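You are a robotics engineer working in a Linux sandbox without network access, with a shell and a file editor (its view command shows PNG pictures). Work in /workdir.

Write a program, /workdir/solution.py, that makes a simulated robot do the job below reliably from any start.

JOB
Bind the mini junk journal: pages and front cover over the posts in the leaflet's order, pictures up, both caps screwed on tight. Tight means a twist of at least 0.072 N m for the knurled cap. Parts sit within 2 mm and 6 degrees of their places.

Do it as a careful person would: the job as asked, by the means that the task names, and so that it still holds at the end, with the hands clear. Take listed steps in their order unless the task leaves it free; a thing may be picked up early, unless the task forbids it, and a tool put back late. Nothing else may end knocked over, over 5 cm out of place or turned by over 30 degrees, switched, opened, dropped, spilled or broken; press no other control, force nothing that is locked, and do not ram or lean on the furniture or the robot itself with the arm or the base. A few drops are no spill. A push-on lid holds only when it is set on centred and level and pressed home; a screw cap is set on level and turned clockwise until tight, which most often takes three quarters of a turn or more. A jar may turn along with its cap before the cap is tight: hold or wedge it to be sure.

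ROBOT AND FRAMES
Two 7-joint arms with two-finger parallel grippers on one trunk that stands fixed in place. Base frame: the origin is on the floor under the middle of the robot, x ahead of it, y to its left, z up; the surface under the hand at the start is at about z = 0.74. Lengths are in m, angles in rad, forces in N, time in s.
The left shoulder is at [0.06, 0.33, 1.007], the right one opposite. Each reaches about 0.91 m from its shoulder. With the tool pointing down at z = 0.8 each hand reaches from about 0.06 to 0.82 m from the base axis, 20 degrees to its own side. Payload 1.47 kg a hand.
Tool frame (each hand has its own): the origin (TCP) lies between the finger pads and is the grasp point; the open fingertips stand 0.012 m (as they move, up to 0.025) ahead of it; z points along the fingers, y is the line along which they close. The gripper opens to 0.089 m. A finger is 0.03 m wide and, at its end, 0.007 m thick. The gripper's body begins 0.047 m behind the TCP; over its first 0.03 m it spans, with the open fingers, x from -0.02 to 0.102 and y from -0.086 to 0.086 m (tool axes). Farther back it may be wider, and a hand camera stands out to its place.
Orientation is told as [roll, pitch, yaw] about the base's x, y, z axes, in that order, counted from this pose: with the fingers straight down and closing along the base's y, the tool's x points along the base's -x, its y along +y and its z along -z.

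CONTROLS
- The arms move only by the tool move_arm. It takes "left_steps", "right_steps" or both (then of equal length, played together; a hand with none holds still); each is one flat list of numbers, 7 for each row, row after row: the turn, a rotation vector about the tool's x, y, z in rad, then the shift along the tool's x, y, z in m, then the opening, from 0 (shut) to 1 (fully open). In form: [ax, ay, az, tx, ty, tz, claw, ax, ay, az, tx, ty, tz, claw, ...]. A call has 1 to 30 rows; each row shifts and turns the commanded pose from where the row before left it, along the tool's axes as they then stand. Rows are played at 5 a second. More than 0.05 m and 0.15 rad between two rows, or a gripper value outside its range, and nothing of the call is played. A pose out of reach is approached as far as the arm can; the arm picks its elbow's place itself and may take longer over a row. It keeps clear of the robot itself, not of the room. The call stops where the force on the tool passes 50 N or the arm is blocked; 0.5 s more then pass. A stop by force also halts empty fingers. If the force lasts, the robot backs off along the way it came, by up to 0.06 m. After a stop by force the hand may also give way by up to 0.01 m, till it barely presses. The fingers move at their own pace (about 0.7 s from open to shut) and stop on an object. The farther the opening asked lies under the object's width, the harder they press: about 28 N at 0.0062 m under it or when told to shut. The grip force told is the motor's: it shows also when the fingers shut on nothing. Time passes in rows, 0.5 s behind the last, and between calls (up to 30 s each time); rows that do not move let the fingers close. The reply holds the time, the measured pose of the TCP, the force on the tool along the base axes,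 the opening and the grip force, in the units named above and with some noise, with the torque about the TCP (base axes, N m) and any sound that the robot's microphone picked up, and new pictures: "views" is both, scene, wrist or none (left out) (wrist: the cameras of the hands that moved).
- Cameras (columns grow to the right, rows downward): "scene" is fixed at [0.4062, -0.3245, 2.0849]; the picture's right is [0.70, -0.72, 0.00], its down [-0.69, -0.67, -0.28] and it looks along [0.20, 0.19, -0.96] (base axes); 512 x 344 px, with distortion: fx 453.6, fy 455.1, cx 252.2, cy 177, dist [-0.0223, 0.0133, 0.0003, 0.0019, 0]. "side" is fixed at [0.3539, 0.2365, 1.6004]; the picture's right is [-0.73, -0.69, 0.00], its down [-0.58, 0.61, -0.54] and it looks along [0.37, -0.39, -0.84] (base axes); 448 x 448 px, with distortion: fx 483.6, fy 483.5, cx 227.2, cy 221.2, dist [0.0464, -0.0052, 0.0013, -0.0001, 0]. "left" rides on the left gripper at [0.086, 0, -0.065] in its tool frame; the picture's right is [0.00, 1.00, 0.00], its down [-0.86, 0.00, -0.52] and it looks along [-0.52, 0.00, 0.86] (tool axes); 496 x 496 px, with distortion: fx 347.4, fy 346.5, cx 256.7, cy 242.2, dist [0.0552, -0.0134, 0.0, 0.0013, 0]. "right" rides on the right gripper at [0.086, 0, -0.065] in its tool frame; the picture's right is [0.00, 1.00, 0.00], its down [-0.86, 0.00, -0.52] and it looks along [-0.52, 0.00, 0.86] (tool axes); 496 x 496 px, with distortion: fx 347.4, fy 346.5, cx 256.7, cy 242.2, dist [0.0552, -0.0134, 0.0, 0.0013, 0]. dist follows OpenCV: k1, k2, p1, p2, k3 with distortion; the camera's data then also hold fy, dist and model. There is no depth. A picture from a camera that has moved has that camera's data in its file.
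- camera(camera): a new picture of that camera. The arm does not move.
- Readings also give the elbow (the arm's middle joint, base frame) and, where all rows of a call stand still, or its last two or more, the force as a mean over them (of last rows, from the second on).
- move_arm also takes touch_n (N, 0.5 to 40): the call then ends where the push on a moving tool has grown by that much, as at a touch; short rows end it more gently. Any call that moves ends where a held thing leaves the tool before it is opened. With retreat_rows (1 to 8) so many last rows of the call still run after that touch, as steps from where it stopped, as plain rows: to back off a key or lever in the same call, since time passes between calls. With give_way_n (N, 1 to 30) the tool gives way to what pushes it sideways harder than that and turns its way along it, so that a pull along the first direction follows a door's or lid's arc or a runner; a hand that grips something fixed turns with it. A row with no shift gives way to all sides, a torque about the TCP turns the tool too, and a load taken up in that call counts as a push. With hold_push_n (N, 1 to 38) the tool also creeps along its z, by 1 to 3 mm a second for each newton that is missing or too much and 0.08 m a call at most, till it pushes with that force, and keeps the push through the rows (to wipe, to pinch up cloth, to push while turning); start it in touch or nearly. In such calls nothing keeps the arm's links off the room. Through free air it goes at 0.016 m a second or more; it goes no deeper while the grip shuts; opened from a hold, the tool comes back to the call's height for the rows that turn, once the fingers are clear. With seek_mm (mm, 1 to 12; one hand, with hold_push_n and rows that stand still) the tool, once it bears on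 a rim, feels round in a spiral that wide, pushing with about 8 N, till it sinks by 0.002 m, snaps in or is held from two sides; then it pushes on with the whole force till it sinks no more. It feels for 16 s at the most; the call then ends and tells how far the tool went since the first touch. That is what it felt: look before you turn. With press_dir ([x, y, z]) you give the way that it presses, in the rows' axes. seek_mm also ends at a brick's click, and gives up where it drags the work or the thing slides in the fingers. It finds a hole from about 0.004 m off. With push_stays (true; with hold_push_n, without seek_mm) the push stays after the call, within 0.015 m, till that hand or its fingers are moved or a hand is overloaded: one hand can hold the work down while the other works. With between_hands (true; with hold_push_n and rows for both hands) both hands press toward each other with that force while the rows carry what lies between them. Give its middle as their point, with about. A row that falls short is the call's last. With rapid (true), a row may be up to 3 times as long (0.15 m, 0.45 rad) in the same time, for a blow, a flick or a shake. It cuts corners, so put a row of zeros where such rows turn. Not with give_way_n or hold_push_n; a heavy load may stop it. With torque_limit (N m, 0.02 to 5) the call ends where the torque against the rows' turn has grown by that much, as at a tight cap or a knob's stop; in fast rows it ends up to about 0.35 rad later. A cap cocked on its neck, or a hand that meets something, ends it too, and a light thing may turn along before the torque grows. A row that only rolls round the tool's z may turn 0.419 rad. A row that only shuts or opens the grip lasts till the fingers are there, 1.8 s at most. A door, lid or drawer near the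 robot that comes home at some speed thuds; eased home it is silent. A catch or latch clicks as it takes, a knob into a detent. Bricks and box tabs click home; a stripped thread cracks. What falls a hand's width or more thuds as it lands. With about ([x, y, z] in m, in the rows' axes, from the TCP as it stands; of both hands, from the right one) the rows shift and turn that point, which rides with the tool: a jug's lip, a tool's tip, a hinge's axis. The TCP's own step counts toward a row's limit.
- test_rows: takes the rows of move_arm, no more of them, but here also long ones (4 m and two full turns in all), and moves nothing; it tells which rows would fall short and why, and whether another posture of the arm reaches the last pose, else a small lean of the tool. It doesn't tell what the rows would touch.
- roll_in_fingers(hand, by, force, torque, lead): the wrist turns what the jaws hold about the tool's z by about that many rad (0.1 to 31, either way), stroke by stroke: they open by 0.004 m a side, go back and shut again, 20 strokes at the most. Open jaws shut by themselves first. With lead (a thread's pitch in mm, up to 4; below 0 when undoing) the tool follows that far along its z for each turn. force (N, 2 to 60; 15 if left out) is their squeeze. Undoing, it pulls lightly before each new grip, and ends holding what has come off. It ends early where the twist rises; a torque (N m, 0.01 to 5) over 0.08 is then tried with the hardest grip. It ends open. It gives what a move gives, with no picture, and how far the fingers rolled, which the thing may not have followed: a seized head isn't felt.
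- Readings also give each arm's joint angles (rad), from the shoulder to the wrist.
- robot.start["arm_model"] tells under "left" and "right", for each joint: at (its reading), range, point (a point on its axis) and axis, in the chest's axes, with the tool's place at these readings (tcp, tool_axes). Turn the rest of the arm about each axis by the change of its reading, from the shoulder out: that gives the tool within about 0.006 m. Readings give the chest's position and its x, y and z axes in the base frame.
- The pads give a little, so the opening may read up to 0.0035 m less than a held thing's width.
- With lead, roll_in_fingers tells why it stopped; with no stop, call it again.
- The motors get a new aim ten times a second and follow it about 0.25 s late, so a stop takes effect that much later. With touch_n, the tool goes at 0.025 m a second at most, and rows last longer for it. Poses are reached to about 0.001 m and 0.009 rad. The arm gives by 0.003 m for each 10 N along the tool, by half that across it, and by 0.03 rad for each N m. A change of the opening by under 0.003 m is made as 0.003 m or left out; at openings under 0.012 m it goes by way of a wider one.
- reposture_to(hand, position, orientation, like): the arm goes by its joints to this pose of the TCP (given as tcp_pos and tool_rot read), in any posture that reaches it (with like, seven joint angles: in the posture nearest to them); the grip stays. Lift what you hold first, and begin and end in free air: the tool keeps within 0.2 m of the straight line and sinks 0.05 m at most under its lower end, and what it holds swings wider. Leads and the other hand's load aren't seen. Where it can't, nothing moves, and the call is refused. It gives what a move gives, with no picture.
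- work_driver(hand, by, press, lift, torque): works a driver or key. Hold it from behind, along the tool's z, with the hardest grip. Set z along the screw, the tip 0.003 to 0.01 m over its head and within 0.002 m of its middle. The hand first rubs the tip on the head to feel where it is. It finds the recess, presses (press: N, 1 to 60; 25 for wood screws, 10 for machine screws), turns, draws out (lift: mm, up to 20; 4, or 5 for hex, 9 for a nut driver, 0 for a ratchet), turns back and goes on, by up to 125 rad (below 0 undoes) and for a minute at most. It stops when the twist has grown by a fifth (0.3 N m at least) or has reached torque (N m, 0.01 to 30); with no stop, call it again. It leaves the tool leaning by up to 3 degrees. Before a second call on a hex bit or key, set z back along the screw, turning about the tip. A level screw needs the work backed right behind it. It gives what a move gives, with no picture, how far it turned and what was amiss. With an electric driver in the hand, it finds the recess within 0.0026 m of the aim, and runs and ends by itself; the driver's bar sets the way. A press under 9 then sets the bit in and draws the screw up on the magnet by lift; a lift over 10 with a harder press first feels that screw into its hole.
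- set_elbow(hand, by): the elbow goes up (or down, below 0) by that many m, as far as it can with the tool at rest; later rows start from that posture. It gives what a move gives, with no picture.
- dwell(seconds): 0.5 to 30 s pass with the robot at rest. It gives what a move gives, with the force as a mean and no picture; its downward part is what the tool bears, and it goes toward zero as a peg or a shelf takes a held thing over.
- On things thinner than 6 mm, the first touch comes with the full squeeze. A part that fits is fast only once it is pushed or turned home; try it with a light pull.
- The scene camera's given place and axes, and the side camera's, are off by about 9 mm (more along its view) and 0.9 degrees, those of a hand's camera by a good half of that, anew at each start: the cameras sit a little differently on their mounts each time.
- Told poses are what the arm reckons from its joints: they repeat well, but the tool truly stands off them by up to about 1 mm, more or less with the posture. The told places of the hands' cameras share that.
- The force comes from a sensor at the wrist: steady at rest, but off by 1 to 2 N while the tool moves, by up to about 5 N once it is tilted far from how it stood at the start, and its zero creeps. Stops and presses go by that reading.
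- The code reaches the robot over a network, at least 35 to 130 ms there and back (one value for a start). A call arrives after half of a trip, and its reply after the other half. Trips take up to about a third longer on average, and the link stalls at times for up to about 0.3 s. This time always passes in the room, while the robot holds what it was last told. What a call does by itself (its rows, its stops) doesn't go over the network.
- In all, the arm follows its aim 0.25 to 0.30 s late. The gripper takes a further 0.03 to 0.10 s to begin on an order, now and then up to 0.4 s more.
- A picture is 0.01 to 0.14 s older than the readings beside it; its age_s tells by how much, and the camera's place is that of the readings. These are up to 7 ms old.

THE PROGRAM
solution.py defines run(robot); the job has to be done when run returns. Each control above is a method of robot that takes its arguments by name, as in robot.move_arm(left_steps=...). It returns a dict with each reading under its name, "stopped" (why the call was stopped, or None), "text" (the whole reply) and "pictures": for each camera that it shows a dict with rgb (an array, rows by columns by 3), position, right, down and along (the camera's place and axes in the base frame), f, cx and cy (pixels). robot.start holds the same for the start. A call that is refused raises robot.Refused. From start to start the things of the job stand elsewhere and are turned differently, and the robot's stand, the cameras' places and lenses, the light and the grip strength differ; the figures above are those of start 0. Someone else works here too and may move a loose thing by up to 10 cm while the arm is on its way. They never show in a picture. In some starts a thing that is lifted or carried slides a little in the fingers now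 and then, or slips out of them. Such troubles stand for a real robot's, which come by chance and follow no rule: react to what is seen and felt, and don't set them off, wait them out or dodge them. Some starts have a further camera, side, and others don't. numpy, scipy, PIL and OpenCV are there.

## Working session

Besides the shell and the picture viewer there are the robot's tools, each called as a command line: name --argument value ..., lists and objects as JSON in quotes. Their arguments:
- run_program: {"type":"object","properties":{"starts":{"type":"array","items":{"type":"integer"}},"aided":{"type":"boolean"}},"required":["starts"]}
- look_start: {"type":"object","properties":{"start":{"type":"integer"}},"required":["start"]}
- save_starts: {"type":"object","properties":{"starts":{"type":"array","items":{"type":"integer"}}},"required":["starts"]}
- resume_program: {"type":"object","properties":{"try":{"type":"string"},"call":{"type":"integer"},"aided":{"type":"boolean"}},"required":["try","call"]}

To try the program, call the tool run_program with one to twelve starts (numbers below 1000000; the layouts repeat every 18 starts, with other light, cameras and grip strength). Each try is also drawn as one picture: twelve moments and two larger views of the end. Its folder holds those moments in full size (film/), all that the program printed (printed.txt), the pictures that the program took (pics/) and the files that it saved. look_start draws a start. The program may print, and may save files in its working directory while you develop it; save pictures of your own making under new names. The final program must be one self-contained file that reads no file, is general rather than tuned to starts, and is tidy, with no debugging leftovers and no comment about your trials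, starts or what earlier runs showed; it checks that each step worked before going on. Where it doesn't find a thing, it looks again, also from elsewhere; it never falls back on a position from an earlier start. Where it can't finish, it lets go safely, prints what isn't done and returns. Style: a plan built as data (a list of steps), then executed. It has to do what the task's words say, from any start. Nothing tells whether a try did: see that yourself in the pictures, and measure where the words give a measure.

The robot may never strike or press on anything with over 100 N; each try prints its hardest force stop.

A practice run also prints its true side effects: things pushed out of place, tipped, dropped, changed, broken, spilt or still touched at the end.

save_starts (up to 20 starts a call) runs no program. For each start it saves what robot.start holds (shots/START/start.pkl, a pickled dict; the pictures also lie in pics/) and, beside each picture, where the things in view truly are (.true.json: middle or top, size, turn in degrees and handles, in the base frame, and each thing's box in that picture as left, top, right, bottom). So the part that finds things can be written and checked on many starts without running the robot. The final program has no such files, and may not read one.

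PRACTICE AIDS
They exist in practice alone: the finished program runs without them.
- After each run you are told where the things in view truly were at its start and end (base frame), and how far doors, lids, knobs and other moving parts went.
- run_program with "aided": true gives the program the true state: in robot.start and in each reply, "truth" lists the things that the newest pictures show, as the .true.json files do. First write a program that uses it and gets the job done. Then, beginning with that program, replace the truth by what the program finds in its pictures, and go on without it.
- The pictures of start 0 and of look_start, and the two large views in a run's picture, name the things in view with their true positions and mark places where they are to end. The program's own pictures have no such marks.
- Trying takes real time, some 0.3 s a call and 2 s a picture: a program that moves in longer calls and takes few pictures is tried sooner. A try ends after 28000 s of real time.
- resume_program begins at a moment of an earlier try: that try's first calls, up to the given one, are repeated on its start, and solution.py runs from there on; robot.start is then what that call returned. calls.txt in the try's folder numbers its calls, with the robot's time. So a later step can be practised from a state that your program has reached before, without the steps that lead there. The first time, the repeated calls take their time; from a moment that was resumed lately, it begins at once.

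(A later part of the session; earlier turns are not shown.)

```bash
cd /workdir && cat src/b_vision.py
```

```text
# ---------------------------------------------------------------- pictures

class View:
    """A picture of a hand camera.  `mount` corrects the told place of the camera."""

    def __init__(self, picture, mount):
        self.rgb = np.asarray(picture["rgb"], np.float32)
        u, _, v = np.linalg.svd(np.array([picture[k] for k in ("right", "down", "along")]).T)
        self.told = frame(u @ v, picture["position"])
        self.mount = mount
        self.focal = np.array([picture["f"], picture.get("fy", picture["f"])])
        self.centre = np.array([picture["cx"], picture["cy"]])
        self.lens = np.array(picture.get("dist", np.zeros(5)), float)
        balanced = (cv2.GaussianBlur(self.rgb, (0, 0), 0.9) + 1) / self._white()
        logs = np.log(balanced)
        self.chroma = np.dstack([logs[..., 0] - logs[..., 1], logs[..., 2] - logs[..., 1]])
        self.saturation = np.linalg.norm(self.chroma, axis=2)
        self.brightness = balanced.max(axis=2)
        self.clear = self._not_fingers()

    def _white(self):
        pixels = self.rgb[::4, ::4].reshape(-1, 3) + 1
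        tint = np.log(pixels) - np.log(pixels).mean(axis=1, keepdims=True)
        level = pixels.mean(axis=1)
        grey = (np.abs(tint).max(axis=1) < 0.14) & (level > 70)
        if grey.sum() < 100:
            return np.full(3, 180.0, np.float32)
        return np.exp(np.median(tint[grey], axis=0)) * np.percentile(level[grey], 75)

    def _not_fingers(self):
        dark = ((self.brightness < 0.33) & (self.saturation < 0.25)) | (self.brightness < 0.13)
        dark = cv2.morphologyEx(dark.astype(np.uint8), cv2.MORPH_OPEN, np.ones((5, 5)))
        _, labels = cv2.connectedComponents(dark)
        fingers = np.isin(labels, labels[-1][labels[-1] > 0]).astype(np.uint8)
        clear = 1 - cv2.dilate(fingers, np.ones((9, 9)))
        clear[:3], clear[-3:], clear[:, :3], clear[:, -3:] = 0, 0, 0, 0
        return clear.astype(np.float32)

    @property
    def pose(self):
        return self.told @ self.mount

    @property
    def eye(self):
        return self.pose[:3, 3]

    def project(self, points, mount=None):
        pose = self.pose if mount is None else self.told @ mount
        local = (points - pose[:3, 3]) @ pose[:3, :3]
        depth = np.maximum(local[..., 2], 1e-3)
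        x, y = np.clip(local[..., 0] / depth, -1.5, 1.5), np.clip(local[..., 1] / depth, -1.5, 1.5)
        k1, k2, p1, p2, k3 = self.lens
        r = x * x + y * y
        gain = 1 + r * (k1 + r * (k2 + r * k3))
        bent = np.stack([x * gain + 2 * p1 * x * y + p2 * (r + 2 * x * x),
                         y * gain + 2 * p2 * x * y + p1 * (r + 2 * y * y)], axis=-1)
        return bent * self.focal + self.centre

    def ray(self, pixel):
        bent = ((np.asarray(pixel, float) - self.centre) / self.focal).reshape(1, 1, 2)
        ray = self.pose[:3, :3] @ np.r_[cv2.undistortPoints(bent, np.eye(3), self.lens).ravel(), 1]
        return ray / np.linalg.norm(ray)

    def likeness(self, colour):
        """How much each pixel looks like the colour, 0 to 1."""
        if colour == "table":
            return ramp(self.saturation, 0.2, 0.12) * ramp(self.brightness, 0.35, 0.45)
        a, b = COLOURS[colour]
        off = np.abs(wrap(np.arctan2(self.chroma[..., 1], self.chroma[..., 0]) - np.arctan2(b, a)))
        slack = {"brown": 0.14, "maroon": 0.2, "pink": 0.22, "yellow": 0.2, "brass": 0.25}
        slack = slack.get(colour, 0.35)
        like = ramp(off, 1.4 * slack, 0.6 * slack)
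        like *= ramp(self.saturation / np.hypot(a, b), 0.35, 0.55)
        if colour == "brown":
            like *= ramp(self.brightness, 0.85, 0.7)
        return like.astype(np.float32)

    def sample(self, image, points):
        return lookup(image, self.project(points))


def ramp(values, zero, one):
    return np.clip((values - zero) / (one - zero), 0.0, 1.0)


def lookup(image, pixels, how=cv2.INTER_LINEAR):
    grid = pixels.astype(np.float32)
    if grid.ndim == 2:
        return cv2.remap(image, grid[None], None, how)[0]
    return cv2.remap(image, grid, None, how)


def plane_grid(centre, radius, step):
    """A level square of points; rows run along x and columns along y."""
    span = np.arange(-round(radius / step), round(radius / step) + 1) * step
    x, y = np.meshgrid(span, span, indexing="ij")
    return np.dstack([x + centre[0], y + centre[1], np.full_like(x, centre[2])])


# ---------------------------------------------------------------- finding things roughly

def search_sheet(view, sheet, centre, radius, allowed=None):
    """Best match of the sheet's coloured rectangle on the level of `centre`: (score, pose)."""
    step = 0.002
    grid = plane_grid(centre, radius + 0.06, step)
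    clear = view.sample(view.clear, grid)
    own = view.sample(view.likeness(sheet.colour), grid) * clear
    band = view.sample(view.likeness("maroon"), grid) * clear * (sheet.colour == "brown")
    inside = np.hypot(*(grid[..., :2] - centre[:2]).transpose(2, 0, 1)) <= radius
    if allowed is not None:
        inside &= allowed(grid)
    inside &= cv2.blur(own, (21, 21)) > 0.15
    if not inside.any():
        return 0.0, None
    rows, cols = np.nonzero(inside)
    window = np.s_[max(rows.min() - 33, 0):rows.max() + 34, max(cols.min() - 33, 0):cols.max() + 34]
    grid, clear, own, band, inside = (a[window] for a in (grid, clear, own, band, inside))

    def share(image, mask):
        kernel = mask.astype(np.float32) / mask.sum()
        seen = cv2.filter2D(clear, -1, kernel, borderType=cv2.BORDER_CONSTANT)
        return cv2.filter2D(image, -1, kernel, borderType=cv2.BORDER_CONSTANT) / np.maximum(seen, 0.7)

    patch = plane_grid((0, 0, 0), 0.066, step)
    is_back = sheet.name == "back cover"
    best = (0.0, None)
    for yaw in np.arange(0, 2 * np.pi if is_back else np.pi, np.pi / 30):
        x, y, _ = (patch @ turn(UP * yaw)).transpose(2, 0, 1)
        out = np.maximum(np.abs(x) - sheet.width / 2, np.abs(y) - sheet.length / 2)
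        if is_back:
            score = (0.6 * share(own, (out < 0) & (x > BAND_EDGE)) - 0.3
                     + 0.7 * share(band, (out < 0) & (x < BAND_EDGE)))
        else:
            score = share(own - band, out < 0)
        score = (score - 0.7 * share(own + band, (out > 0.001) & (out < 0.009))) * inside
        index = np.unravel_index(np.argmax(score), score.shape)
        if score[index] > best[0]:
            best = (float(score[index]), flat_pose(*grid[index], yaw))
    return best


def search_caps(view, centre, radius):
    """Places on the level of `centre` where a brass thing of a cap's size is seen."""
    step = 0.001
    grid = plane_grid(centre, radius + 0.02, step)
    clear = view.sample(view.clear, grid)
    brass = view.sample(view.likeness("brass"), grid) * clear > 0.5
    brass = cv2.morphologyEx(brass.astype(np.uint8), cv2.MORPH_CLOSE, np.ones((3, 3)))
    brass = cv2.morphologyEx(brass, cv2.MORPH_OPEN, np.ones((3, 3)))
    count, labels, stats, _ = cv2.connectedComponentsWithStats(brass)
    found = []
    for label in range(1, count):
        if 70 < stats[label, cv2.CC_STAT_AREA] < 420:
            cells = np.argwhere(labels == label)
            short, long = sorted(cv2.minAreaRect(cells.astype(np.float32))[1])
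            place = grid[labels == label].mean(axis=0)
            if short > 8 and long < 30 and gap(place, centre) < radius:
                found.append(place)
    return sorted(found, key=lambda place: gap(place, centre))


# ---------------------------------------------------------------- fitting shapes to edges

def sheet_edges(sheet, eye):
    """Points of the outline as seen from `eye` (the sheet's frame), with outward normals."""
    points, normals = [], []
    for nx, ny, count in ((1, 0, 26), (-1, 0, 26), (0, 1, 16), (0, -1, 16)):
        normal = np.array([nx, ny, 0.0])
        middle = normal * (sheet.width / 2, sheet.length / 2, 0)
        if (eye - middle) @ normal > 0:
            middle[2] = -sheet.thickness
        along = np.array([ny * sheet.width, nx * sheet.length, 0])
        points.append(middle + np.linspace(-0.46, 0.46, count)[:, None] * along)
        normals.append(np.tile(normal, (count, 1)))
    normals = np.vstack(normals)
    return np.vstack(points), np.cross(UP, normals), normals


def hole_edges():
    normals = np.vstack([ring(14)] * 2)
    points = np.repeat(np.c_[HOLES, [0, 0]], 14, axis=0) + HOLE_RADIUS * normals
    return points, np.cross(UP, normals), -normals


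def round_edges(profile, base, eye, with_foot=True):
    """The silhouette of an upright turned part, as points, tangents and outward normals."""
    rims = np.vstack([base + radius * ring(48) + UP * height for radius, height in profile])
    look = (base - eye) / np.linalg.norm(base - eye)
    across = np.linalg.svd(look[None])[2][1:]
    rays = rims - eye
    seen = (rays @ across.T) / (rays @ look)[:, None]
    hull = cv2.convexHull((seen * 1e3).astype(np.float32), returnPoints=False).ravel()
    points, tangents = [], []
    for i, j in zip(hull, np.roll(hull, -1)):
        if with_foot or max(i, j) >= 48:
            side = rims[j] - rims[i]
            count = max(1, round(np.linalg.norm(side) / 0.0008))
            points += [rims[i] + side * (k + 0.5) / count for k in range(count)]
            tangents += [side / np.linalg.norm(side)] * count
    points, tangents = np.array(points), np.array(tangents)
    normals = np.cross(tangents, look)
    normals *= np.sign(np.sum(normals * (points - points.mean(axis=0)), axis=1))[:, None]
    return points, tangents, normals


def joined(*edge_sets):
    return tuple(np.vstack(parts) for parts in zip(*edge_sets))


@dataclass
class Edges:
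    """Model points (in a thing's frame) matched with edges of one picture."""
    view: View
    points: np.ndarray
    pixels: np.ndarray
    normals: np.ndarray
    found: np.ndarray
    visible: np.ndarray

    def misses(self, pose, mount=None):
        pixels = self.view.project(apply(pose, self.points), mount)
        return np.sum((pixels - self.pixels) * self.normals, axis=1)

    def support(self, pose, within=0.8):
        """The share of the visible outline that lies on an edge."""
        hits = self.found & (np.abs(self.misses(pose)) < within)
        return hits.sum() / max(self.visible.sum(), len(hits) / 2)


def match_edges(view, model, pose, reach, mask=None):
    """Looks across the outline for the strongest edge within `reach` pixels; with `mask`,
    for the place where that mask ends."""
    points, tangents, outward = model(apply(np.linalg.inv(pose), view.eye))
    pixels = view.project(apply(pose, points))
    along = view.project(apply(pose, points + 1e-4 * tangents)) - pixels
    along /= np.maximum(np.linalg.norm(along, axis=1, keepdims=True), 1e-9)
    normals = along[:, ::-1] * (1, -1)
    away = view.project(apply(pose, points + 1e-4 * outward)) - pixels
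    normals *= np.where(np.sum(normals * away, axis=1) < 0, -1, 1)[:, None]
    steps = np.arange(-reach - 2, reach + 2.01, 0.5)
    lines = pixels[:, None] + steps[None, :, None] * normals[:, None]
    image = view.rgb if mask is None else mask
    profiles = sum(lookup(image, lines + k * along[:, None], cv2.INTER_CUBIC) for k in (-1, 0, 1)) / 3
    if mask is None:
        strength = np.linalg.norm(gaussian_filter1d(profiles, 1.5, axis=1, order=1), axis=2)
    else:
        strength = -100 * gaussian_filter1d(profiles, 3, axis=1, order=1)
    peak = 4 + np.argmax(strength[:, 4:-4], axis=1)
    before, top, after = (strength[np.arange(len(peak)), peak + k] for k in (-1, 0, 1))
    offset = steps[peak] + np.clip(0.25 * (before - after) / np.minimum(before - 2 * top + after, -1e-6), -1, 1)
    edge = pixels + offset[:, None] * normals
    visible = lookup(view.clear, pixels) > 0.9
    found = visible & (top >= np.maximum(before, after)) & (top > (1.0 if mask is None else 3.0))
    return Edges(view, points, edge, normals, found & (lookup(view.clear, edge) > 0.9), visible)


def solve_pose(edges, pose, prior, slack, scale):
    """The pose that fits the edges best, held to `prior` as loosely as `slack` (six values)."""
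    slack = np.asarray(slack)
    offset = np.linalg.inv(prior) @ pose
    x = np.r_[offset[:3, 3], turn_vector(offset[:3, :3])]
    for _ in range(6):
        misses = edges.misses(prior @ nudge(x))
        slopes = np.array([edges.misses(prior @ nudge(x + d)) - misses for d in np.eye(6) * 1e-6]).T / 1e-6
        weights = edges.found / (1 + (misses / scale) ** 2) / scale ** 2
        matrix = slopes.T @ (slopes * weights[:, None]) + np.diag(slack ** -2.0)
        x -= np.linalg.solve(matrix, slopes.T @ (weights * misses) + x / slack ** 2)
    return prior @ nudge(x)


def fit(view, model, pose, slack, reaches, mask=None):
    """Fits a model from coarse to fine: (pose, edges)."""
    prior = pose
    for reach in reaches:
        edges = match_edges(view, model, pose, reach, mask)
        pose = solve_pose(edges, pose, prior, slack, max(0.35, reach / 5))
    return pose, edges


LYING = (0.02, 0.02, 0.02, 0.002, 0.002, 0.2)       # level, at any height
ON_LEVEL = (0.02, 0.02, 1e-5, 1e-4, 1e-4, 0.2)      # level, at a known height
LOOSE = (0.02, 0.02, 0.02, 0.15, 0.15, 0.2)         # may also be tilted


def sheet_model(sheet):
    def model(eye):
        outline = sheet_edges(sheet, eye)
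        return outline if sheet.name == "back cover" else joined(outline, hole_edges())
    return model


def sheet_mask(view, sheet):
    mask = view.likeness(sheet.colour)
    return np.maximum(mask, view.likeness("maroon")) if sheet.name == "back cover" else mask


def hole_contrast(view, pose):
    """How plainly the holes (or posts) show at their places."""
    contrast = 0.0
    for hole in np.c_[HOLES, [0, 0]]:
        inner, outer = (np.log(view.sample(view.rgb, apply(pose, hole + r * ring(16))) + 10)
                        for r in (0.0018, 0.0045))
        contrast += np.linalg.norm(inner - np.median(outer, axis=0), axis=1).mean()
        contrast -= np.linalg.norm(outer - np.median(outer, axis=0), axis=1).mean()
    return contrast


def fit_sheet(view, sheet, pose, slack, either_way=True):
    """Refines a rough pose of a sheet by its outline and holes: (pose, edges)."""
    pose, _ = fit(view, lambda eye: sheet_edges(sheet, eye), pose, slack, (20, 12, 6, 4),
                  sheet_mask(view, sheet))
    pose, _ = fit(view, lambda eye: sheet_edges(sheet, eye), pose, slack, (3, 2))
    other_way = pose @ flat_pose(0, 0, 0, np.pi)
    if either_way and sheet.name != "back cover" and hole_contrast(view, other_way) > hole_contrast(view, pose):
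        pose = other_way
    return fit(view, sheet_model(sheet), pose, slack, (2, 1.5))


def post_tips(journal):
    """The tips of the posts, for the pose of the back cover."""
    return apply(journal, POST_TIPS)


def posts_model(posts):
    return lambda eye: joined(*(round_edges(POST_PROFILE, POST_TIPS[post], eye, False) for post in posts))


def cap_model(eye):
    return round_edges(CAP_PROFILE, np.zeros(3), eye)


def slide_onto_edges(view, model, pose, span):
    """Shifts a small model sideways, by up to `span`, to where it lies on the most edges."""
    edges = match_edges(view, model, pose, 1)
    points, normals = apply(pose, edges.points), edges.normals
    offsets = plane_grid((0, 0, 0), span, 0.0002).reshape(-1, 3)
    pixels = view.project(points[None] + offsets[:, None])
    logs = np.log(view.rgb + 20)
    contrast = np.linalg.norm(lookup(logs, pixels + normals) - lookup(logs, pixels - normals), axis=2)
    return shifted(pose, offsets[np.argmax(np.sqrt(contrast).mean(axis=1))])


def solve_mount(matches, pose, mount):
    """The camera's mount, and the pose of a sheet on a known level, that explain all views."""
    def unpack(x):
        return pose @ flat_pose(x[6], x[7], 0, x[8]), mount @ nudge(x[:6])

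    def misses(x):
        return np.concatenate([m.misses(*unpack(x))[m.found] for m in matches] + [x[:6] / 0.02])
    return unpack(least_squares(misses, np.zeros(9), loss="soft_l1", f_scale=0.3, x_scale=1e-3).x)


# ---------------------------------------------------------------- the leaflet and the table

def colour_spots(view, colour):
    """Patches of full colour in a picture, as (ray, solid angle)."""
    full = view.saturation > 0.7 * np.hypot(*COLOURS[colour])
    mask = ((view.likeness(colour) * view.clear > 0.5) & full).astype(np.uint8)
    mask = cv2.morphologyEx(mask, cv2.MORPH_CLOSE, np.ones((3, 3)))
    _, _, stats, middles = cv2.connectedComponentsWithStats(mask)
    spots = []
    for area, middle in zip(stats[1:, cv2.CC_STAT_AREA], middles[1:]):
        if area > 60:
            ray = view.ray(middle)
            spots.append((ray, area * (ray @ view.pose[:3, 2]) ** 3 / view.focal.prod()))
    return spots


def printed_pages(first, second, colour):
    """Where both views see a patch of the colour that stands above the table: (area, place)."""
    for (ray_a, size_a), (ray_b, size_b) in product(colour_spots(first, colour), colour_spots(second, colour)):
        a, b = np.linalg.lstsq(np.c_[ray_a, -ray_b], second.eye - first.eye, rcond=None)[0]
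        on_a, on_b = first.eye + a * ray_a, second.eye + b * ray_b
        small, large = sorted((size_a * a * a, size_b * b * b))
        if (np.linalg.norm(on_a - on_b) < 0.008 and 0.25 < a < 0.9 and on_a[2] > TABLE_Z + 0.04
                and max(0.0005, large / 2) < small < 0.004):
            yield small, (on_a + on_b) / 2


@dataclass
class Leaflet:
    order: list
    middle: np.ndarray
    normal: np.ndarray

    def room(self, points):
        """How far the points are in front of the leaflet."""
        offset = points - self.middle
        return np.where(np.linalg.norm(offset[..., :2], axis=-1) < 0.3, offset @ self.normal, 1.0)


def read_leaflet(first, second):
    """Each cell of the leaflet shows the page to add large and in full colour."""
    places = {}
    for colour in PAGE_COLOURS:
        prints = list(printed_pages(first, second, colour))
        if not prints:
            return None
        places[colour] = max(prints, key=lambda found: found[0])[1]
    points = np.array(list(places.values()))
    middle = points.mean(axis=0)
    normal = np.linalg.svd(points - middle)[2][2]
    normal *= np.sign(normal @ (first.eye - middle))
    if np.abs((points - middle) @ normal).max() > 0.008 or np.linalg.norm(points - middle, axis=1).max() > 0.25:
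        return None
    top, rightward = points[:, 2].max(), np.cross(UP, normal)
    order = sorted(places, key=lambda colour: (places[colour][2] < top - 0.04, places[colour] @ rightward))
    return Leaflet(order, middle, normal)


class Table:
    """A map of the table top, made from pictures that look down on it."""
    STEP = 0.003

    def __init__(self, views, leaflet=None):
        self.grid = plane_grid((0.7, -0.1, TABLE_Z + 0.008), 0.6, self.STEP)
        bare = np.any([view.sample(view.likeness("table") * view.clear, self.grid) > 0.5 for view in views], axis=0)
        _, labels, stats, _ = cv2.connectedComponentsWithStats(
            cv2.morphologyEx(bare.astype(np.uint8), cv2.MORPH_OPEN, np.ones((5, 5))))
        if len(stats) < 2:
            raise Trouble("the table is not in sight")
        largest = labels == 1 + np.argmax(stats[1:, cv2.CC_STAT_AREA])
        top = cv2.fillConvexPoly(np.zeros(bare.shape, np.uint8), cv2.convexHull(cv2.findNonZero(largest.astype(np.uint8))), 1)
        self.inland = self._distances(top)
        self.top = (top > 0) & (leaflet is None or leaflet.room(self.grid) > 0)
        specks = cv2.morphologyEx((~bare).astype(np.uint8), cv2.MORPH_OPEN, np.ones((3, 3)))
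        self.free = self.top & (specks == 0)
        self.distance = self._distances(self.free)

    def _distances(self, mask):
        return cv2.distanceTransform(mask.astype(np.uint8), cv2.DIST_L2, 5) * self.STEP

    def _cells(self, points):
        cells = np.rint((points[..., :2] - self.grid[0, 0, :2]) / self.STEP).astype(int)
        return tuple(np.moveaxis(np.clip(cells, 0, len(self.grid) - 1), -1, 0))

    def covers(self, points):
        return self.top[self._cells(points)]

    def room(self, points):
        """The distance to the nearest fixed thing."""
        return self.distance[self._cells(points)]

    def from_edge(self, points):
        return self.inland[self._cells(points)]

    def forget(self, distance_to_thing):
        """Takes a loose thing off the map."""
        self.free |= self.top & (distance_to_thing(self.grid) < 0.007)
        self.distance = self._distances(self.free)
```

```bash
cd /workdir && cat src/c_arm.py && cat src/e_run.py && cat src/z_dev.py
```

```text
# ---------------------------------------------------------------- the arms

def tool_rotation(heading, lean):
    """The camera is on the side of `heading`, and the fingers lean that way."""
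    return turn(UP * (heading + np.pi)) @ turn((0, lean, 0)) @ TOOL_DOWN


def heading_of(pose):
    return np.arctan2(pose[0, 1], -pose[1, 1])


def fingertip(opening):
    """How far the fingertips stand ahead of the TCP."""
    return np.sqrt(0.055 ** 2 - ((opening - 0.019) / 2) ** 2) - 0.0302


def grip_pose(point, heading, lean, width):
    """The tool's pose for a grip over `point`, with the fingers reaching down to its height."""
    rotation = tool_rotation(heading, lean)
    heel = rotation @ (-FINGER_HALF_WIDTH, 0, fingertip(width))
    lead = min(FINGER_HALF_WIDTH, 0.0025 / max(np.tan(lean), 0.01))
    return frame(rotation, point - heel - lead * direction(heading))


def camera_pose(point, heading, lean, distance):
    """The tool's pose from which its camera looks straight at `point`."""
    rotation = tool_rotation(heading, lean)
    along = np.array([-np.sin(CAMERA_TILT), 0, np.cos(CAMERA_TILT)])
    return frame(rotation, point - rotation @ (CAMERA_PLACE + distance * along))


def backed(pose, distance=0.07):
    return shifted(pose, -distance * pose[:3, 2])


def raised_to(pose, height):
    return shifted(pose, UP * max(height - pose[2, 3], 0.0))


def finger_points(pose, opening):
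    """Points on the fingers' surface, near their ends."""
    return apply(pose, [(x, side * (opening / 2 + share * (0.007 + 0.3 * back)), fingertip(opening) - back)
                        for x in (-FINGER_HALF_WIDTH, 0, FINGER_HALF_WIDTH) for side in (-1, 1)
                        for share in (0, 1) for back in (0, 0.01, 0.02, 0.035)])


class Arm:
    """An arm with its gripper and camera.  `aim` is the pose that was last commanded."""

    def __init__(self, robot, side):
        self.robot, self.side, self.reading = robot, side, robot.start
        model = robot.start["arm_model"][side]
        chest = frame(np.array(robot.start["chest axes"]).T, robot.start["chest position"])
        self.rest_angles, self.limits = np.array(model["at"]), np.array(model["range"])
        self.pivots, self.axes = apply(chest, model["point"]), np.array(model["axis"]) @ chest[:3, :3].T
        self.rest_pose = frame(self.pose[:3, :3], apply(chest, model["tcp"]))
        self.shoulder = self.pivots[0]
        self.aim, self.trust = self.pose, 1
        self.opening = FULL_OPENING
        self.mount = np.eye(4)
        self.parked = False

    def read(self, name):
        return np.array(self.reading[f"{self.side}_{name}"])

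    @property
    def pose(self):
        return frame(Rotation.from_euler("xyz", self.read("tool_rot")).as_matrix() @ TOOL_DOWN, self.read("tcp_pos"))

    @property
    def width(self):
        return float(self.read("grip_width"))

    def bearing(self, point):
        return np.arctan2(point[1] - self.shoulder[1], point[0] - self.shoulder[0])

    def stretch(self, pose):
        """The distance from the shoulder to the wrist that the pose asks for."""
        offset = pose[:3, 3] - 0.247 * pose[:3, 2] - self.shoulder
        along = offset @ pose[:3, 2]
        return np.hypot(np.linalg.norm(offset - along * pose[:3, 2]) - 0.076, along)

    def forward(self, angles):
        """The tool's pose and its Jacobian at these joint angles."""
        link, axes, pivots = np.eye(4), [], []
        for axis, pivot, change in zip(self.axes, self.pivots, angles - self.rest_angles):
            axes.append(link[:3, :3] @ axis)
            pivots.append(apply(link, pivot))
            rotation = turn(axis * change)
            link = link @ frame(rotation, pivot - rotation @ pivot)
        pose = link @ self.rest_pose
        return pose, np.vstack([np.cross(axes, pose[:3, 3] - pivots).T, 0.3 * np.transpose(axes)])

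    def posture(self, pose):
        """Joint angles for the pose, with the elbow up and the wrist not wound."""
        bearing, sense = self.bearing(pose[:3, 3]), np.sign(self.axes[0, 2])
        angles = np.array([sense * bearing, 0.3, 0, 1.5, 0, 1.2, sense * wrap(bearing - heading_of(pose))])
        for iteration in range(100):
            reached, jacobian = self.forward(angles)
            error = np.r_[pose[:3, 3] - reached[:3, 3], 0.3 * turn_vector(pose[:3, :3] @ reached[:3, :3].T)]
            inverse = jacobian.T @ np.linalg.inv(jacobian @ jacobian.T + 1e-4 * np.eye(6))
            wish = -0.3 * angles * np.array([0, 0, 1, 0, 0, 0, 0]) * (iteration < 60)
            change = inverse @ error + wish - inverse @ jacobian @ wish
            angles += change * min(1.0, 0.3 / max(np.abs(change).max(), 1e-9))
            angles = np.clip(angles, self.limits[:, 0] + 0.03, self.limits[:, 1] - 0.03)
        return angles

    def move(self, pose, opening=None, stride=0.04, twist=0.14, rest=0, **options):
        """Moves in a straight line.  Tells whether the tool got there."""
        self.parked = False
        self.opening = self.opening if opening is None else opening
        claw = min(self.opening / FULL_OPENING, 1.0)
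        change = np.linalg.inv(self.aim) @ pose
        spin, shift = turn_vector(change[:3, :3]), change[:3, 3]
        count = int(max(np.linalg.norm(shift) / stride, np.linalg.norm(spin) / twist)) + 1
        rows = [[*spin / count, *turn(-spin * k / count) @ shift / count, claw] for k in range(count)]
        rows += [[0, 0, 0, 0, 0, 0, claw]] * rest
        for first in range(0, len(rows), 30):
            steps = [float(value) for row in rows[first:first + 30] for value in row]
            self.reading = self.robot.move_arm(**{f"{self.side}_steps": steps}, **options)
            if self.reading["stopped"]:
                break
        miss = np.linalg.inv(pose) @ self.pose
        six = np.r_[miss[:3, 3], turn_vector(miss[:3, :3])]
        arrived = not self.reading["stopped"] and np.linalg.norm(six[:3]) < 0.003 and np.linalg.norm(six[3:]) < 0.03
        if arrived and "hold_push_n" not in options:
            self.trust += 1
            self.aim = pose @ nudge(six * max(1 / self.trust, 0.15))
        else:
            self.aim, self.trust = self.pose, 1
        return arrived

    def go(self, pose, opening=None, **options):
        if not self.move(pose, opening, **options):
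            raise Trouble(self.reading["stopped"] or f"the {self.side} arm fell short of a pose")

    def set_opening(self, opening):
        self.go(self.aim, opening, rest=2)

    def rise(self, height):
        if self.aim[2, 3] < height - 0.002:
            self.go(raised_to(self.aim, height))

    def travel(self, pose):
        """Goes to the pose through the free air above the table, into an easy posture."""
        self.rise(TRAVEL_Z)
        self.parked = False
        above = raised_to(pose, TRAVEL_Z)
        orientation = Rotation.from_matrix(above[:3, :3] @ TOOL_DOWN).as_euler("xyz")
        try:
            self.reading = self.robot.reposture_to(hand=self.side, position=above[:3, 3].tolist(),
                                                   orientation=orientation.tolist(), like=self.posture(above).tolist())
        except self.robot.Refused as refusal:
            note("reposture refused", refusal)  # dev
            self.go(above)
        else:
            if self.reading["stopped"] or np.linalg.norm(self.pose[:3, 3] - above[:3, 3]) > 0.004:
                self.aim, self.trust = self.pose, 1
                raise Trouble(self.reading["stopped"] or f"the {self.side} arm fell short of a pose")
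            self.aim, self.trust = above, 5
        if above[2, 3] > pose[2, 3]:
            self.go(pose)

    def carry(self, pose):
        """Goes straight to the pose, or by way of a new posture where the joints run out."""
        if not self.move(pose, stride=0.025, twist=0.1):
            if self.reading["stopped"]:
                raise Trouble(self.reading["stopped"])
            note("carry short")  # dev
            self.travel(pose)

    def look(self, pose=None, opening=None):
        self.go(self.aim if pose is None else pose, opening, rest=3, views="wrist")
        return View(self.reading["pictures"][self.side], self.mount)

    def park(self):
        if not self.parked:
            self.travel(frame(tool_rotation(0, 0.2), (0.4, 1.3 * self.shoulder[1], 1.0)))
            self.parked = True

# ---------------------------------------------------------------- the plan

@dataclass
class Step:
    what: str
    action: callable
    arguments: tuple = ()


def preparation(binder):
    return [*(Step(f"calibrate the {arm.side} camera", binder.calibrate, (arm,)) for arm in binder.arms),
            Step("read the leaflet", binder.study_leaflet),
            Step("find the parts", binder.survey)]


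def binding(binder):
    sheets = [binder.pages[colour] for colour in binder.leaflet.order] + [binder.front]
    return [Step("lay the back cover within reach of both hands", binder.lay_out_journal, (0,)),
            *(Step(f"put the {sheet.name} over the posts", binder.add_sheet, (sheet,)) for sheet in sheets),
            Step("set the first cap on its post", binder.set_cap, (0,)),
            Step("screw the first cap tight", binder.screw_cap, (0,)),
            Step("turn the journal round", binder.lay_out_journal, (1,)),
            Step("set the second cap on its post", binder.set_cap, (1,)),
            Step("screw the second cap tight", binder.screw_cap, (1,)),
            Step("draw the hands clear", binder.clear_hands)]


def execute(plan, binder):
    """Carries out the steps, each with several attempts.  Returns those that are not done."""
    for index, step in enumerate(plan):
        for _ in range(ATTEMPTS):
            try:
                note("==", step.what)  # dev
                step.action(*step.arguments)
                break
            except Trouble as trouble:
                print(f"{step.what}: {trouble}")
                binder.let_go_safely()
        else:
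            return plan[index:]
    return []


def run(robot):
    binder = Binder(robot)
    left_over = execute(preparation(binder), binder)
    if left_over:
        print("Not done: the journal is not bound; could not " + left_over[0].what + ".")
        return
    left_over = execute(binding(binder), binder)
    print("Not done: " + "; ".join(step.what for step in left_over) + "." if left_over else "The journal is bound.")

# dev only
import pickle as _pk, traceback as _tb
_NOTES, _LOG, _N = [], [], [0, 0.0]
def _fmt(a):
    if isinstance(a, np.ndarray) and a.shape == (4, 4):
        return "<%.4f %.4f %.4f %.1f>" % (*a[:3, 3], np.degrees(yaw_of(a)))
    if isinstance(a, (list, np.ndarray)) and np.ndim(a):
        return "[" + " ".join(_fmt(v) for v in a) + "]"
    if isinstance(a, (float, np.floating, np.ndarray)):
        return "%.4f" % a if abs(a) < 0.1 else "%.3f" % a if abs(a) < 1 else "%.1f" % a
    return str(a)
def note(*a):
    _NOTES.append("%d %.0fs " % tuple(_N) + " ".join(_fmt(v) for v in a))
_print = print
def print(*a):
    note("!!", *a); _print(*a)
class _Spy:
    def __init__(s, r): s.r = r; s.start = r.start; s.Refused = r.Refused
    def __getattr__(s, k):
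        def f(**kw):
            out = getattr(s.r, k)(**kw); _N[0] += 1; _N[1] = out.get("time", 0)
            if out.get("stopped") and "as much as was asked" not in out["stopped"]: note("STOP", out["stopped"][:150])
            _LOG.append((_N[0], k, {a: b for a, b in kw.items() if not a.endswith("steps")}, {a: b for a, b in out.items() if a != "text"}))
            return out
        return f
_run = run
_B = []
_init = Binder.__init__
def _init2(s, r): _init(s, r); _B.append(s)
Binder.__init__ = _init2
def run(robot):
    try:
        _run(_Spy(robot))
    except Exception:
        note(_tb.format_exc()); _print(_tb.format_exc()[-400:])
    finally:
        open("notes.txt", "w").write("\n".join(_NOTES) + "\n")
        _pk.dump({"log": _LOG, "mounts": {a.side: a.mount for a in _B[0].arms}, "start": {k: v for k, v in robot.start.items() if k != "pictures"}}, open("log.pkl", "wb"))
```

```bash
cd /workdir && sed -n 1,290p src/d_job.py
```

```text
# ---------------------------------------------------------------- the job

class Binder:
    """Knows where the parts are, and carries out the steps of the plan."""

    def __init__(self, robot):
        self.arms = [Arm(robot, "right"), Arm(robot, "left")]
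        self.back = Sheet("back cover", "brown", 0.056, 0.096, 0.003)
        self.front = Sheet("front cover", "brown", 0.056, 0.096, 0.003)
        self.pages = {colour: Sheet(f"{colour} page", colour, 0.0544, 0.094, 0.002) for colour in PAGE_COLOURS}
        self.stack = [self.back]
        self.loose_caps = []
        self.bare_posts = [0, 1]
        self.tight_posts = []
        self.turned = [0.0, 0.0]
        self.far_post = 0
        self.leaflet = self.table = None
        self.taken = None       # the arm that holds something, and the pose where it took it
        self.surveys = 0

    @property
    def stack_height(self):
        """How far the top of the stack lies over the back cover's."""
        return sum(sheet.thickness for sheet in self.stack[1:])

    @property
    def loose_sheets(self):
        bound = [sheet.name for sheet in self.stack]
        return [sheet for sheet in (*self.pages.values(), self.front) if sheet.name not in bound]

    def use(self, arm):
        for other in self.arms:
            if other is not arm:
                other.park()

    # ------------------------------------------------------------ getting one's bearings

    def overview(self, arm):
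        """A picture of the arm's half of the table, from another place at each survey."""
        dx, dy = ((0, 0), (0.05, 0.07), (0.02, -0.08))[self.surveys % 3]
        middle = (0.6 + dx, (0.06 if arm.side == "left" else -0.36) + dy, TABLE_Z)
        self.use(arm)
        arm.travel(camera_pose(middle, 0, 0.62, 0.43))
        return arm.look(opening=FULL_OPENING)

    def calibrate(self, arm):
        """Finds how the arm's camera truly sits, from eight views of the nearest page."""
        view = self.overview(arm)
        level = TABLE_Z + RISER_HEIGHT + 0.002
        found = [(*search_sheet(view, page, np.array([0.66, view.eye[1], level]), 0.25), page)
                 for page in self.pages.values()]
        found = [(pose, page) for score, pose, page in found if score > 0.72]
        if not found:
            self.surveys += 1
            raise Trouble("no page is in sight")
        pose, page = min(found, key=lambda item: gap(item[0][:3, 3], arm.shoulder))
        centre, matches = pose[:3, 3], []
        for swing, lean, distance, offset in CALIBRATION_VIEWS:
            heading = arm.bearing(centre) + swing
            spot = camera_pose(centre + turn(UP * heading) @ (*offset, 0), heading, lean, distance)
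            if arm.stretch(spot) < FULL_STRETCH:
                (arm.carry if matches else arm.travel)(spot)
                view = arm.look()
                score, pose = search_sheet(view, page, centre, 0.03)
                if score < 0.5:
                    raise Trouble(f"the {page.name} is out of sight")
                pose, edges = fit_sheet(view, page, pose, LYING)
                matches.append(edges)
        pose, mount = flat_pose(*pose[:2, 3], level, yaw_of(pose)), arm.mount
        for _ in range(2):
            pose, mount = solve_mount(matches, pose, mount)
            for edges in matches:
                edges.view.mount = mount
            matches = [match_edges(edges.view, sheet_model(page), pose, 2) for edges in matches]
        supports = [edges.support(pose, 1.3) for edges in matches]
        note("cal", arm.side, page.name, 1e3 * mount[:3, 3], np.degrees(turn_vector(mount[:3, :3])), supports)  # dev
        if len(matches) < 6 or min(supports) < 0.45:
            raise Trouble("the views of the page do not agree")
        arm.mount = mount

    def study_leaflet(self):
        views = []
        for index, y, x in ((0, -0.22, 0.4), (0, -0.04, 0.4), (0, -0.4, 0.4), (1, 0.14, 0.4), (0, -0.3, 0.5), (1, 0.0, 0.5)):
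            arm = self.arms[index]
            self.use(arm)
            arm.travel(frame(tool_rotation(0, 1.3), (x, y, 1.08)))
            views.append(arm.look(opening=FULL_OPENING))
            for first, second in combinations(views, 2):
                self.leaflet = read_leaflet(first, second)
                if self.leaflet:
                    note("leaflet", len(views), self.leaflet)  # dev
                    return
        raise Trouble("the leaflet could not be read")

    def survey(self):
        """Maps the table, and finds the journal and all that is still to be added to it."""
        views = [self.overview(arm) for arm in self.arms]
        self.surveys += 1
        self.table = Table(views, self.leaflet)
        top = self.stack[-1]
        for sheet in (top, *self.loose_sheets):
            level = TABLE_Z + (0.003 + self.stack_height if sheet is top else RISER_HEIGHT + sheet.thickness)
            found = [(*search_sheet(view, sheet, np.array([0.68, view.eye[1], level]), 0.33, self.table.covers), view)
                     for view in views]
            score, pose, view = max(found, key=lambda item: item[0])
            sheet.pose = fit_sheet(view, sheet, pose, ON_LEVEL)[0] if score > 0.5 else None
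            note("survey", sheet.name, score, sheet.pose)  # dev
        self.back.pose = None if top.pose is None else shifted(top.pose, -UP * self.stack_height)
        sheets = [sheet for sheet in (self.back, *self.loose_sheets) if sheet.pose is not None]
        self.loose_caps = []
        for view in views:
            for place in search_caps(view, np.array([0.7, view.eye[1], TABLE_Z + 0.007]), 0.35):
                if (self.table.covers(place) and all(sheet.distance(place) > 0.003 for sheet in sheets)
                        and all(gap(place, cap) > 0.015 for cap in self.loose_caps)):
                    self.loose_caps.append(np.array([*place[:2], TABLE_Z]))
        note("caps", *self.loose_caps)  # dev
        for cap in self.loose_caps:
            self.table.forget(lambda points: np.linalg.norm((points - cap)[..., :2], axis=-1) - 0.012)
        if self.back.pose is None:
            raise Trouble("the back cover is not in sight")
        self.table.forget(lambda points: self.back.distance(points) - 0.003)

    def locate_sheet(self, view, sheet, slack):
        """Measures a sheet near where it was last seen."""
        score, pose = search_sheet(view, sheet, sheet.pose[:3, 3], 0.04)
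        if score > 0.45:
            pose, edges = fit_sheet(view, sheet, pose, slack)
            note("locate", sheet.name, score, edges.support(pose), pose)  # dev
            if edges.support(pose) > 0.4:
                sheet.pose = pose
                return
        sheet.pose = None
        raise Trouble(f"the {sheet.name} is not where it was")

    def measure_posts(self, view):
        """Corrects the journal's pose by its bare posts.  Tells whether they were seen."""
        model = posts_model(self.bare_posts)
        pose = slide_onto_edges(view, model, self.back.pose, 0.0025)
        rise, spin = (0.001, 0.03) if len(self.bare_posts) == 2 else (1e-5, 1e-4)
        pose, edges = fit(view, model, pose, (0.002, 0.002, rise, 1e-4, 1e-4, spin), (2, 1.5, 1.5))
        note("posts", edges.support(pose), 1e3 * (post_tips(pose) - post_tips(self.back.pose)).ravel(), pose)  # dev
        if edges.support(pose) < 0.45:
            return False
        self.back.pose = flat_pose(*pose[:3, 3], yaw_of(pose))
        return True

    def locate_journal(self, arm=None):
        if self.back.pose is None:
            self.survey()
        top, centre = self.stack[-1], self.back.pose[:3, 3]
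        arm = arm or min(self.arms, key=lambda arm: gap(centre, arm.shoulder))
        top.pose = flat_pose(*centre[:2], TABLE_Z + 0.003 + self.stack_height, yaw_of(self.back.pose))
        spots = [camera_pose(centre, arm.bearing(centre), lean, 0.18) for lean in (0.4, 0.55, 0.7, 0.9)]
        self.use(arm)
        arm.travel(next((spot for spot in spots if self.strain(arm, spot) < np.inf), spots[-1]))
        view = arm.look(opening=SHEET_OPENING)
        self.back.pose = None if top is not self.back else top.pose
        self.locate_sheet(view, top, ON_LEVEL)
        self.back.pose = shifted(top.pose, -UP * self.stack_height)
        if self.bare_posts and not self.measure_posts(view):
            raise Trouble("the posts are not to be seen")

    # ------------------------------------------------------------ choosing grips and places

    def room(self, points, but=None):
        """The distance of the points from all things, but for the journal or cap named."""
        distances = [self.table.room(points)]
        distances += [np.linalg.norm((points - cap)[..., :2], axis=-1) - CAP_WIDTH / 2
                      for cap in self.loose_caps if cap is not but]
        if but is not self.back:
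            distances.append(self.back.distance(points))
        return float(np.min(distances))

    def strain(self, arm, pose, opening=None, thing=None):
        """How awkward a pose is, infinite where it is impossible.  With an opening, the
        fingers need room beside the thing."""
        stretch = arm.stretch(pose)
        if stretch > FULL_STRETCH or self.leaflet.room(apply(pose, HAND_CORNERS)).min() < 0.008:
            return np.inf
        strain = 15 * max(stretch - 0.61, 0) + 0.15 * wrap(heading_of(pose) - arm.bearing(pose[:3, 3])) ** 2
        strain += 0.5 * np.arccos(min(-pose[2, 2], 1.0))
        if opening:
            points = finger_points(pose, opening)
            low = points[points[:, 2] < TABLE_Z + RISER_HEIGHT + 0.005]
            if len(low):
                strain += 400 * max(0.005 - self.room(low, thing), 0)
        return strain

    def spot_cost(self, journal):
        """How badly a pose of the journal suits the work."""
        room = self.room(apply(journal, WORK_AREA), self.back)
        if room < 0.002 or self.table.from_edge(journal[:3, 3]) < 0.075:
            return np.inf
        heading = yaw_of(journal) + np.pi / 2 + np.pi * self.far_post
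        cost = 2 * wrap(heading) ** 2 + 60 * max(0.012 - room, 0) + 20 * max(0.11 - self.table.from_edge(journal[:3, 3]), 0)
        for arm in self.arms:
            cost += min(self.strain(arm, grip_pose(journal[:3, 3], heading, lean, 0.055)) for lean in LEANS)
        return cost + min(self.screwing_strain(arm, post_tips(journal)[self.far_post]) for arm in self.arms)

    def screwing_strain(self, arm, tip):
        return max(self.strain(arm, grip_pose(tip, arm.bearing(tip) + swing, 0, CAP_WIDTH))
                   for swing in (-STROKE / 2, 0, STROKE / 2))

    def sheet_grip(self, sheet):
        """The best arm, and its tool's pose in the sheet's frame, to bring a sheet to the posts."""
        on_risers = abs(sheet.pose[2, 3] - sheet.thickness - TABLE_Z - RISER_HEIGHT) < 0.003 and self.back.distance(sheet.pose[:3, 3]) > 0.02
        depth, leans = (GRIP_DEPTH, LEANS) if on_risers else (0.0003, LEANS[1:])
        seat = shifted(self.back.pose, UP * (self.stack_height + 0.007))
        options = []
        for arm, heading, lean in product(self.arms, (np.pi / 2, -np.pi / 2), leans):
            grip = grip_pose(-UP * (sheet.thickness + depth), heading, lean, sheet.width)
            options.append((self.strain(arm, sheet.pose @ grip) + self.strain(arm, seat @ grip), arm, grip))
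        return best_of(options, f"the {sheet.name} is out of reach")

    # ------------------------------------------------------------ taking and letting go

    def take(self, arm, grip, width, name):
        """Lowers the open fingers round a thing, grips it, and checks its width."""
        arm.go(backed(grip, 0.04), width + SIDE_PLAY)
        if not arm.move(grip, stride=0.01, touch_n=4, rest=1) and arm.pose[2, 3] - grip[2, 3] > 0.002:
            raise Trouble(f"the fingers met something on their way to the {name}")
        arm.set_opening(max(width - 0.0045, 0.0))
        note("take", name, arm.width, arm.read("grasp_force"), 1e3 * (arm.pose[:3, 3] - grip[:3, 3]), arm.read("force"))  # dev
        self.check_held(arm, width, name)
        self.taken = (arm, arm.pose)

    def check_held(self, arm, width, name):
        if not width - 0.0025 < arm.width < width + 0.002:
            self.taken = None
            raise Trouble(f"the {name} is not between the fingers")

    def release(self, arm):
        arm.set_opening(arm.width + SIDE_PLAY)
        self.taken = None
        arm.go(backed(arm.aim, 0.03), stride=0.015)

    def let_go_safely(self):
        """Puts back what a hand still holds, and draws both hands up."""
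        if self.taken and self.taken[0].width > self.taken[0].opening + 0.002:
            arm, source = self.taken
            self.taken = None
            arm.move(raised_to(arm.aim, source[2, 3] + CARRY_LIFT))
            arm.move(shifted(source, UP * CARRY_LIFT), stride=0.025)
            arm.move(source, stride=0.01, touch_n=4)
        self.taken = None
        for arm in self.arms:
            if arm.aim[2, 3] < TRAVEL_Z - 0.005:
                arm.move(arm.aim, min(arm.width + SIDE_PLAY, FULL_OPENING), rest=2)
                arm.move(raised_to(backed(arm.aim, 0.02), TRAVEL_Z))

    # ------------------------------------------------------------ the journal's place

    def lay_out_journal(self, far_post):
        """Lays the journal lengthwise where both hands can work on it, this post farthest."""
        self.far_post = far_post
        for slack in (0.4, 2.0, 2.0, 2.0):
            self.locate_journal()
            spots = [flat_pose(x, y, TABLE_Z + 0.003, heading - np.pi / 2 - np.pi * far_post) for x, y, heading in
                     product(np.arange(0.5, 0.77, 0.012), np.arange(-0.28, 0.2, 0.012), (-0.3, -0.15, 0, 0.15, 0.3))]
            spot, = best_of([(self.spot_cost(spot), spot) for spot in spots], "there is no room to work")
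            note("spot", self.spot_cost(spot), spot, self.spot_cost(self.back.pose))  # dev
            if self.spot_cost(self.back.pose) < self.spot_cost(spot) + slack:
                return
            self.shift_journal(spot)
        raise Trouble("the journal did not come to its place")

    def check_journal(self, arm=None):
        """Measures the journal, and lays it out again if it has been moved to a bad place."""
        self.locate_journal(arm)
        if self.spot_cost(self.back.pose) == np.inf:
            self.lay_out_journal(self.far_post)
            self.locate_journal(arm)

    def shift_journal(self, spot):
        """Carries the journal by a post or a tight cap to the spot, or turns it part of the way."""
        height = max(POST_TIPS[0, 2] - 0.014, self.stack_height + CAP_GRIP_HEIGHT)
        width = CAP_WIDTH if self.tight_posts else POST_WIDTH
        swing = wrap(yaw_of(spot) - yaw_of(self.back.pose))
        options = []
        for arm, post, heading, lean, share in product(self.arms, self.tight_posts or self.bare_posts,
                                                       np.arange(16) * np.pi / 8, (0.0, *LEANS), (1.0, 0.5, 0.0)):
            grip = grip_pose(np.array([*HOLES[post], height]), heading, lean, width)
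            goal = flat_pose(*spot[:3, 3], yaw_of(self.back.pose) + share * swing)
            cost = sum(self.strain(arm, pose @ grip, width + SIDE_PLAY, self.back) for pose in (self.back.pose, goal))
            cost += 3 * (1 - share) + 500 * max(0.004 - self.room(apply(goal, COVER_AREA), self.back), 0)
            options.append((cost, arm, grip, goal))
        arm, grip, goal = best_of(options, "the journal is out of reach")
        note("shift", arm.side, heading_of(self.back.pose @ grip), heading_of(goal @ grip), np.arccos(-grip[2, 2]))  # dev
        self.use(arm)
```

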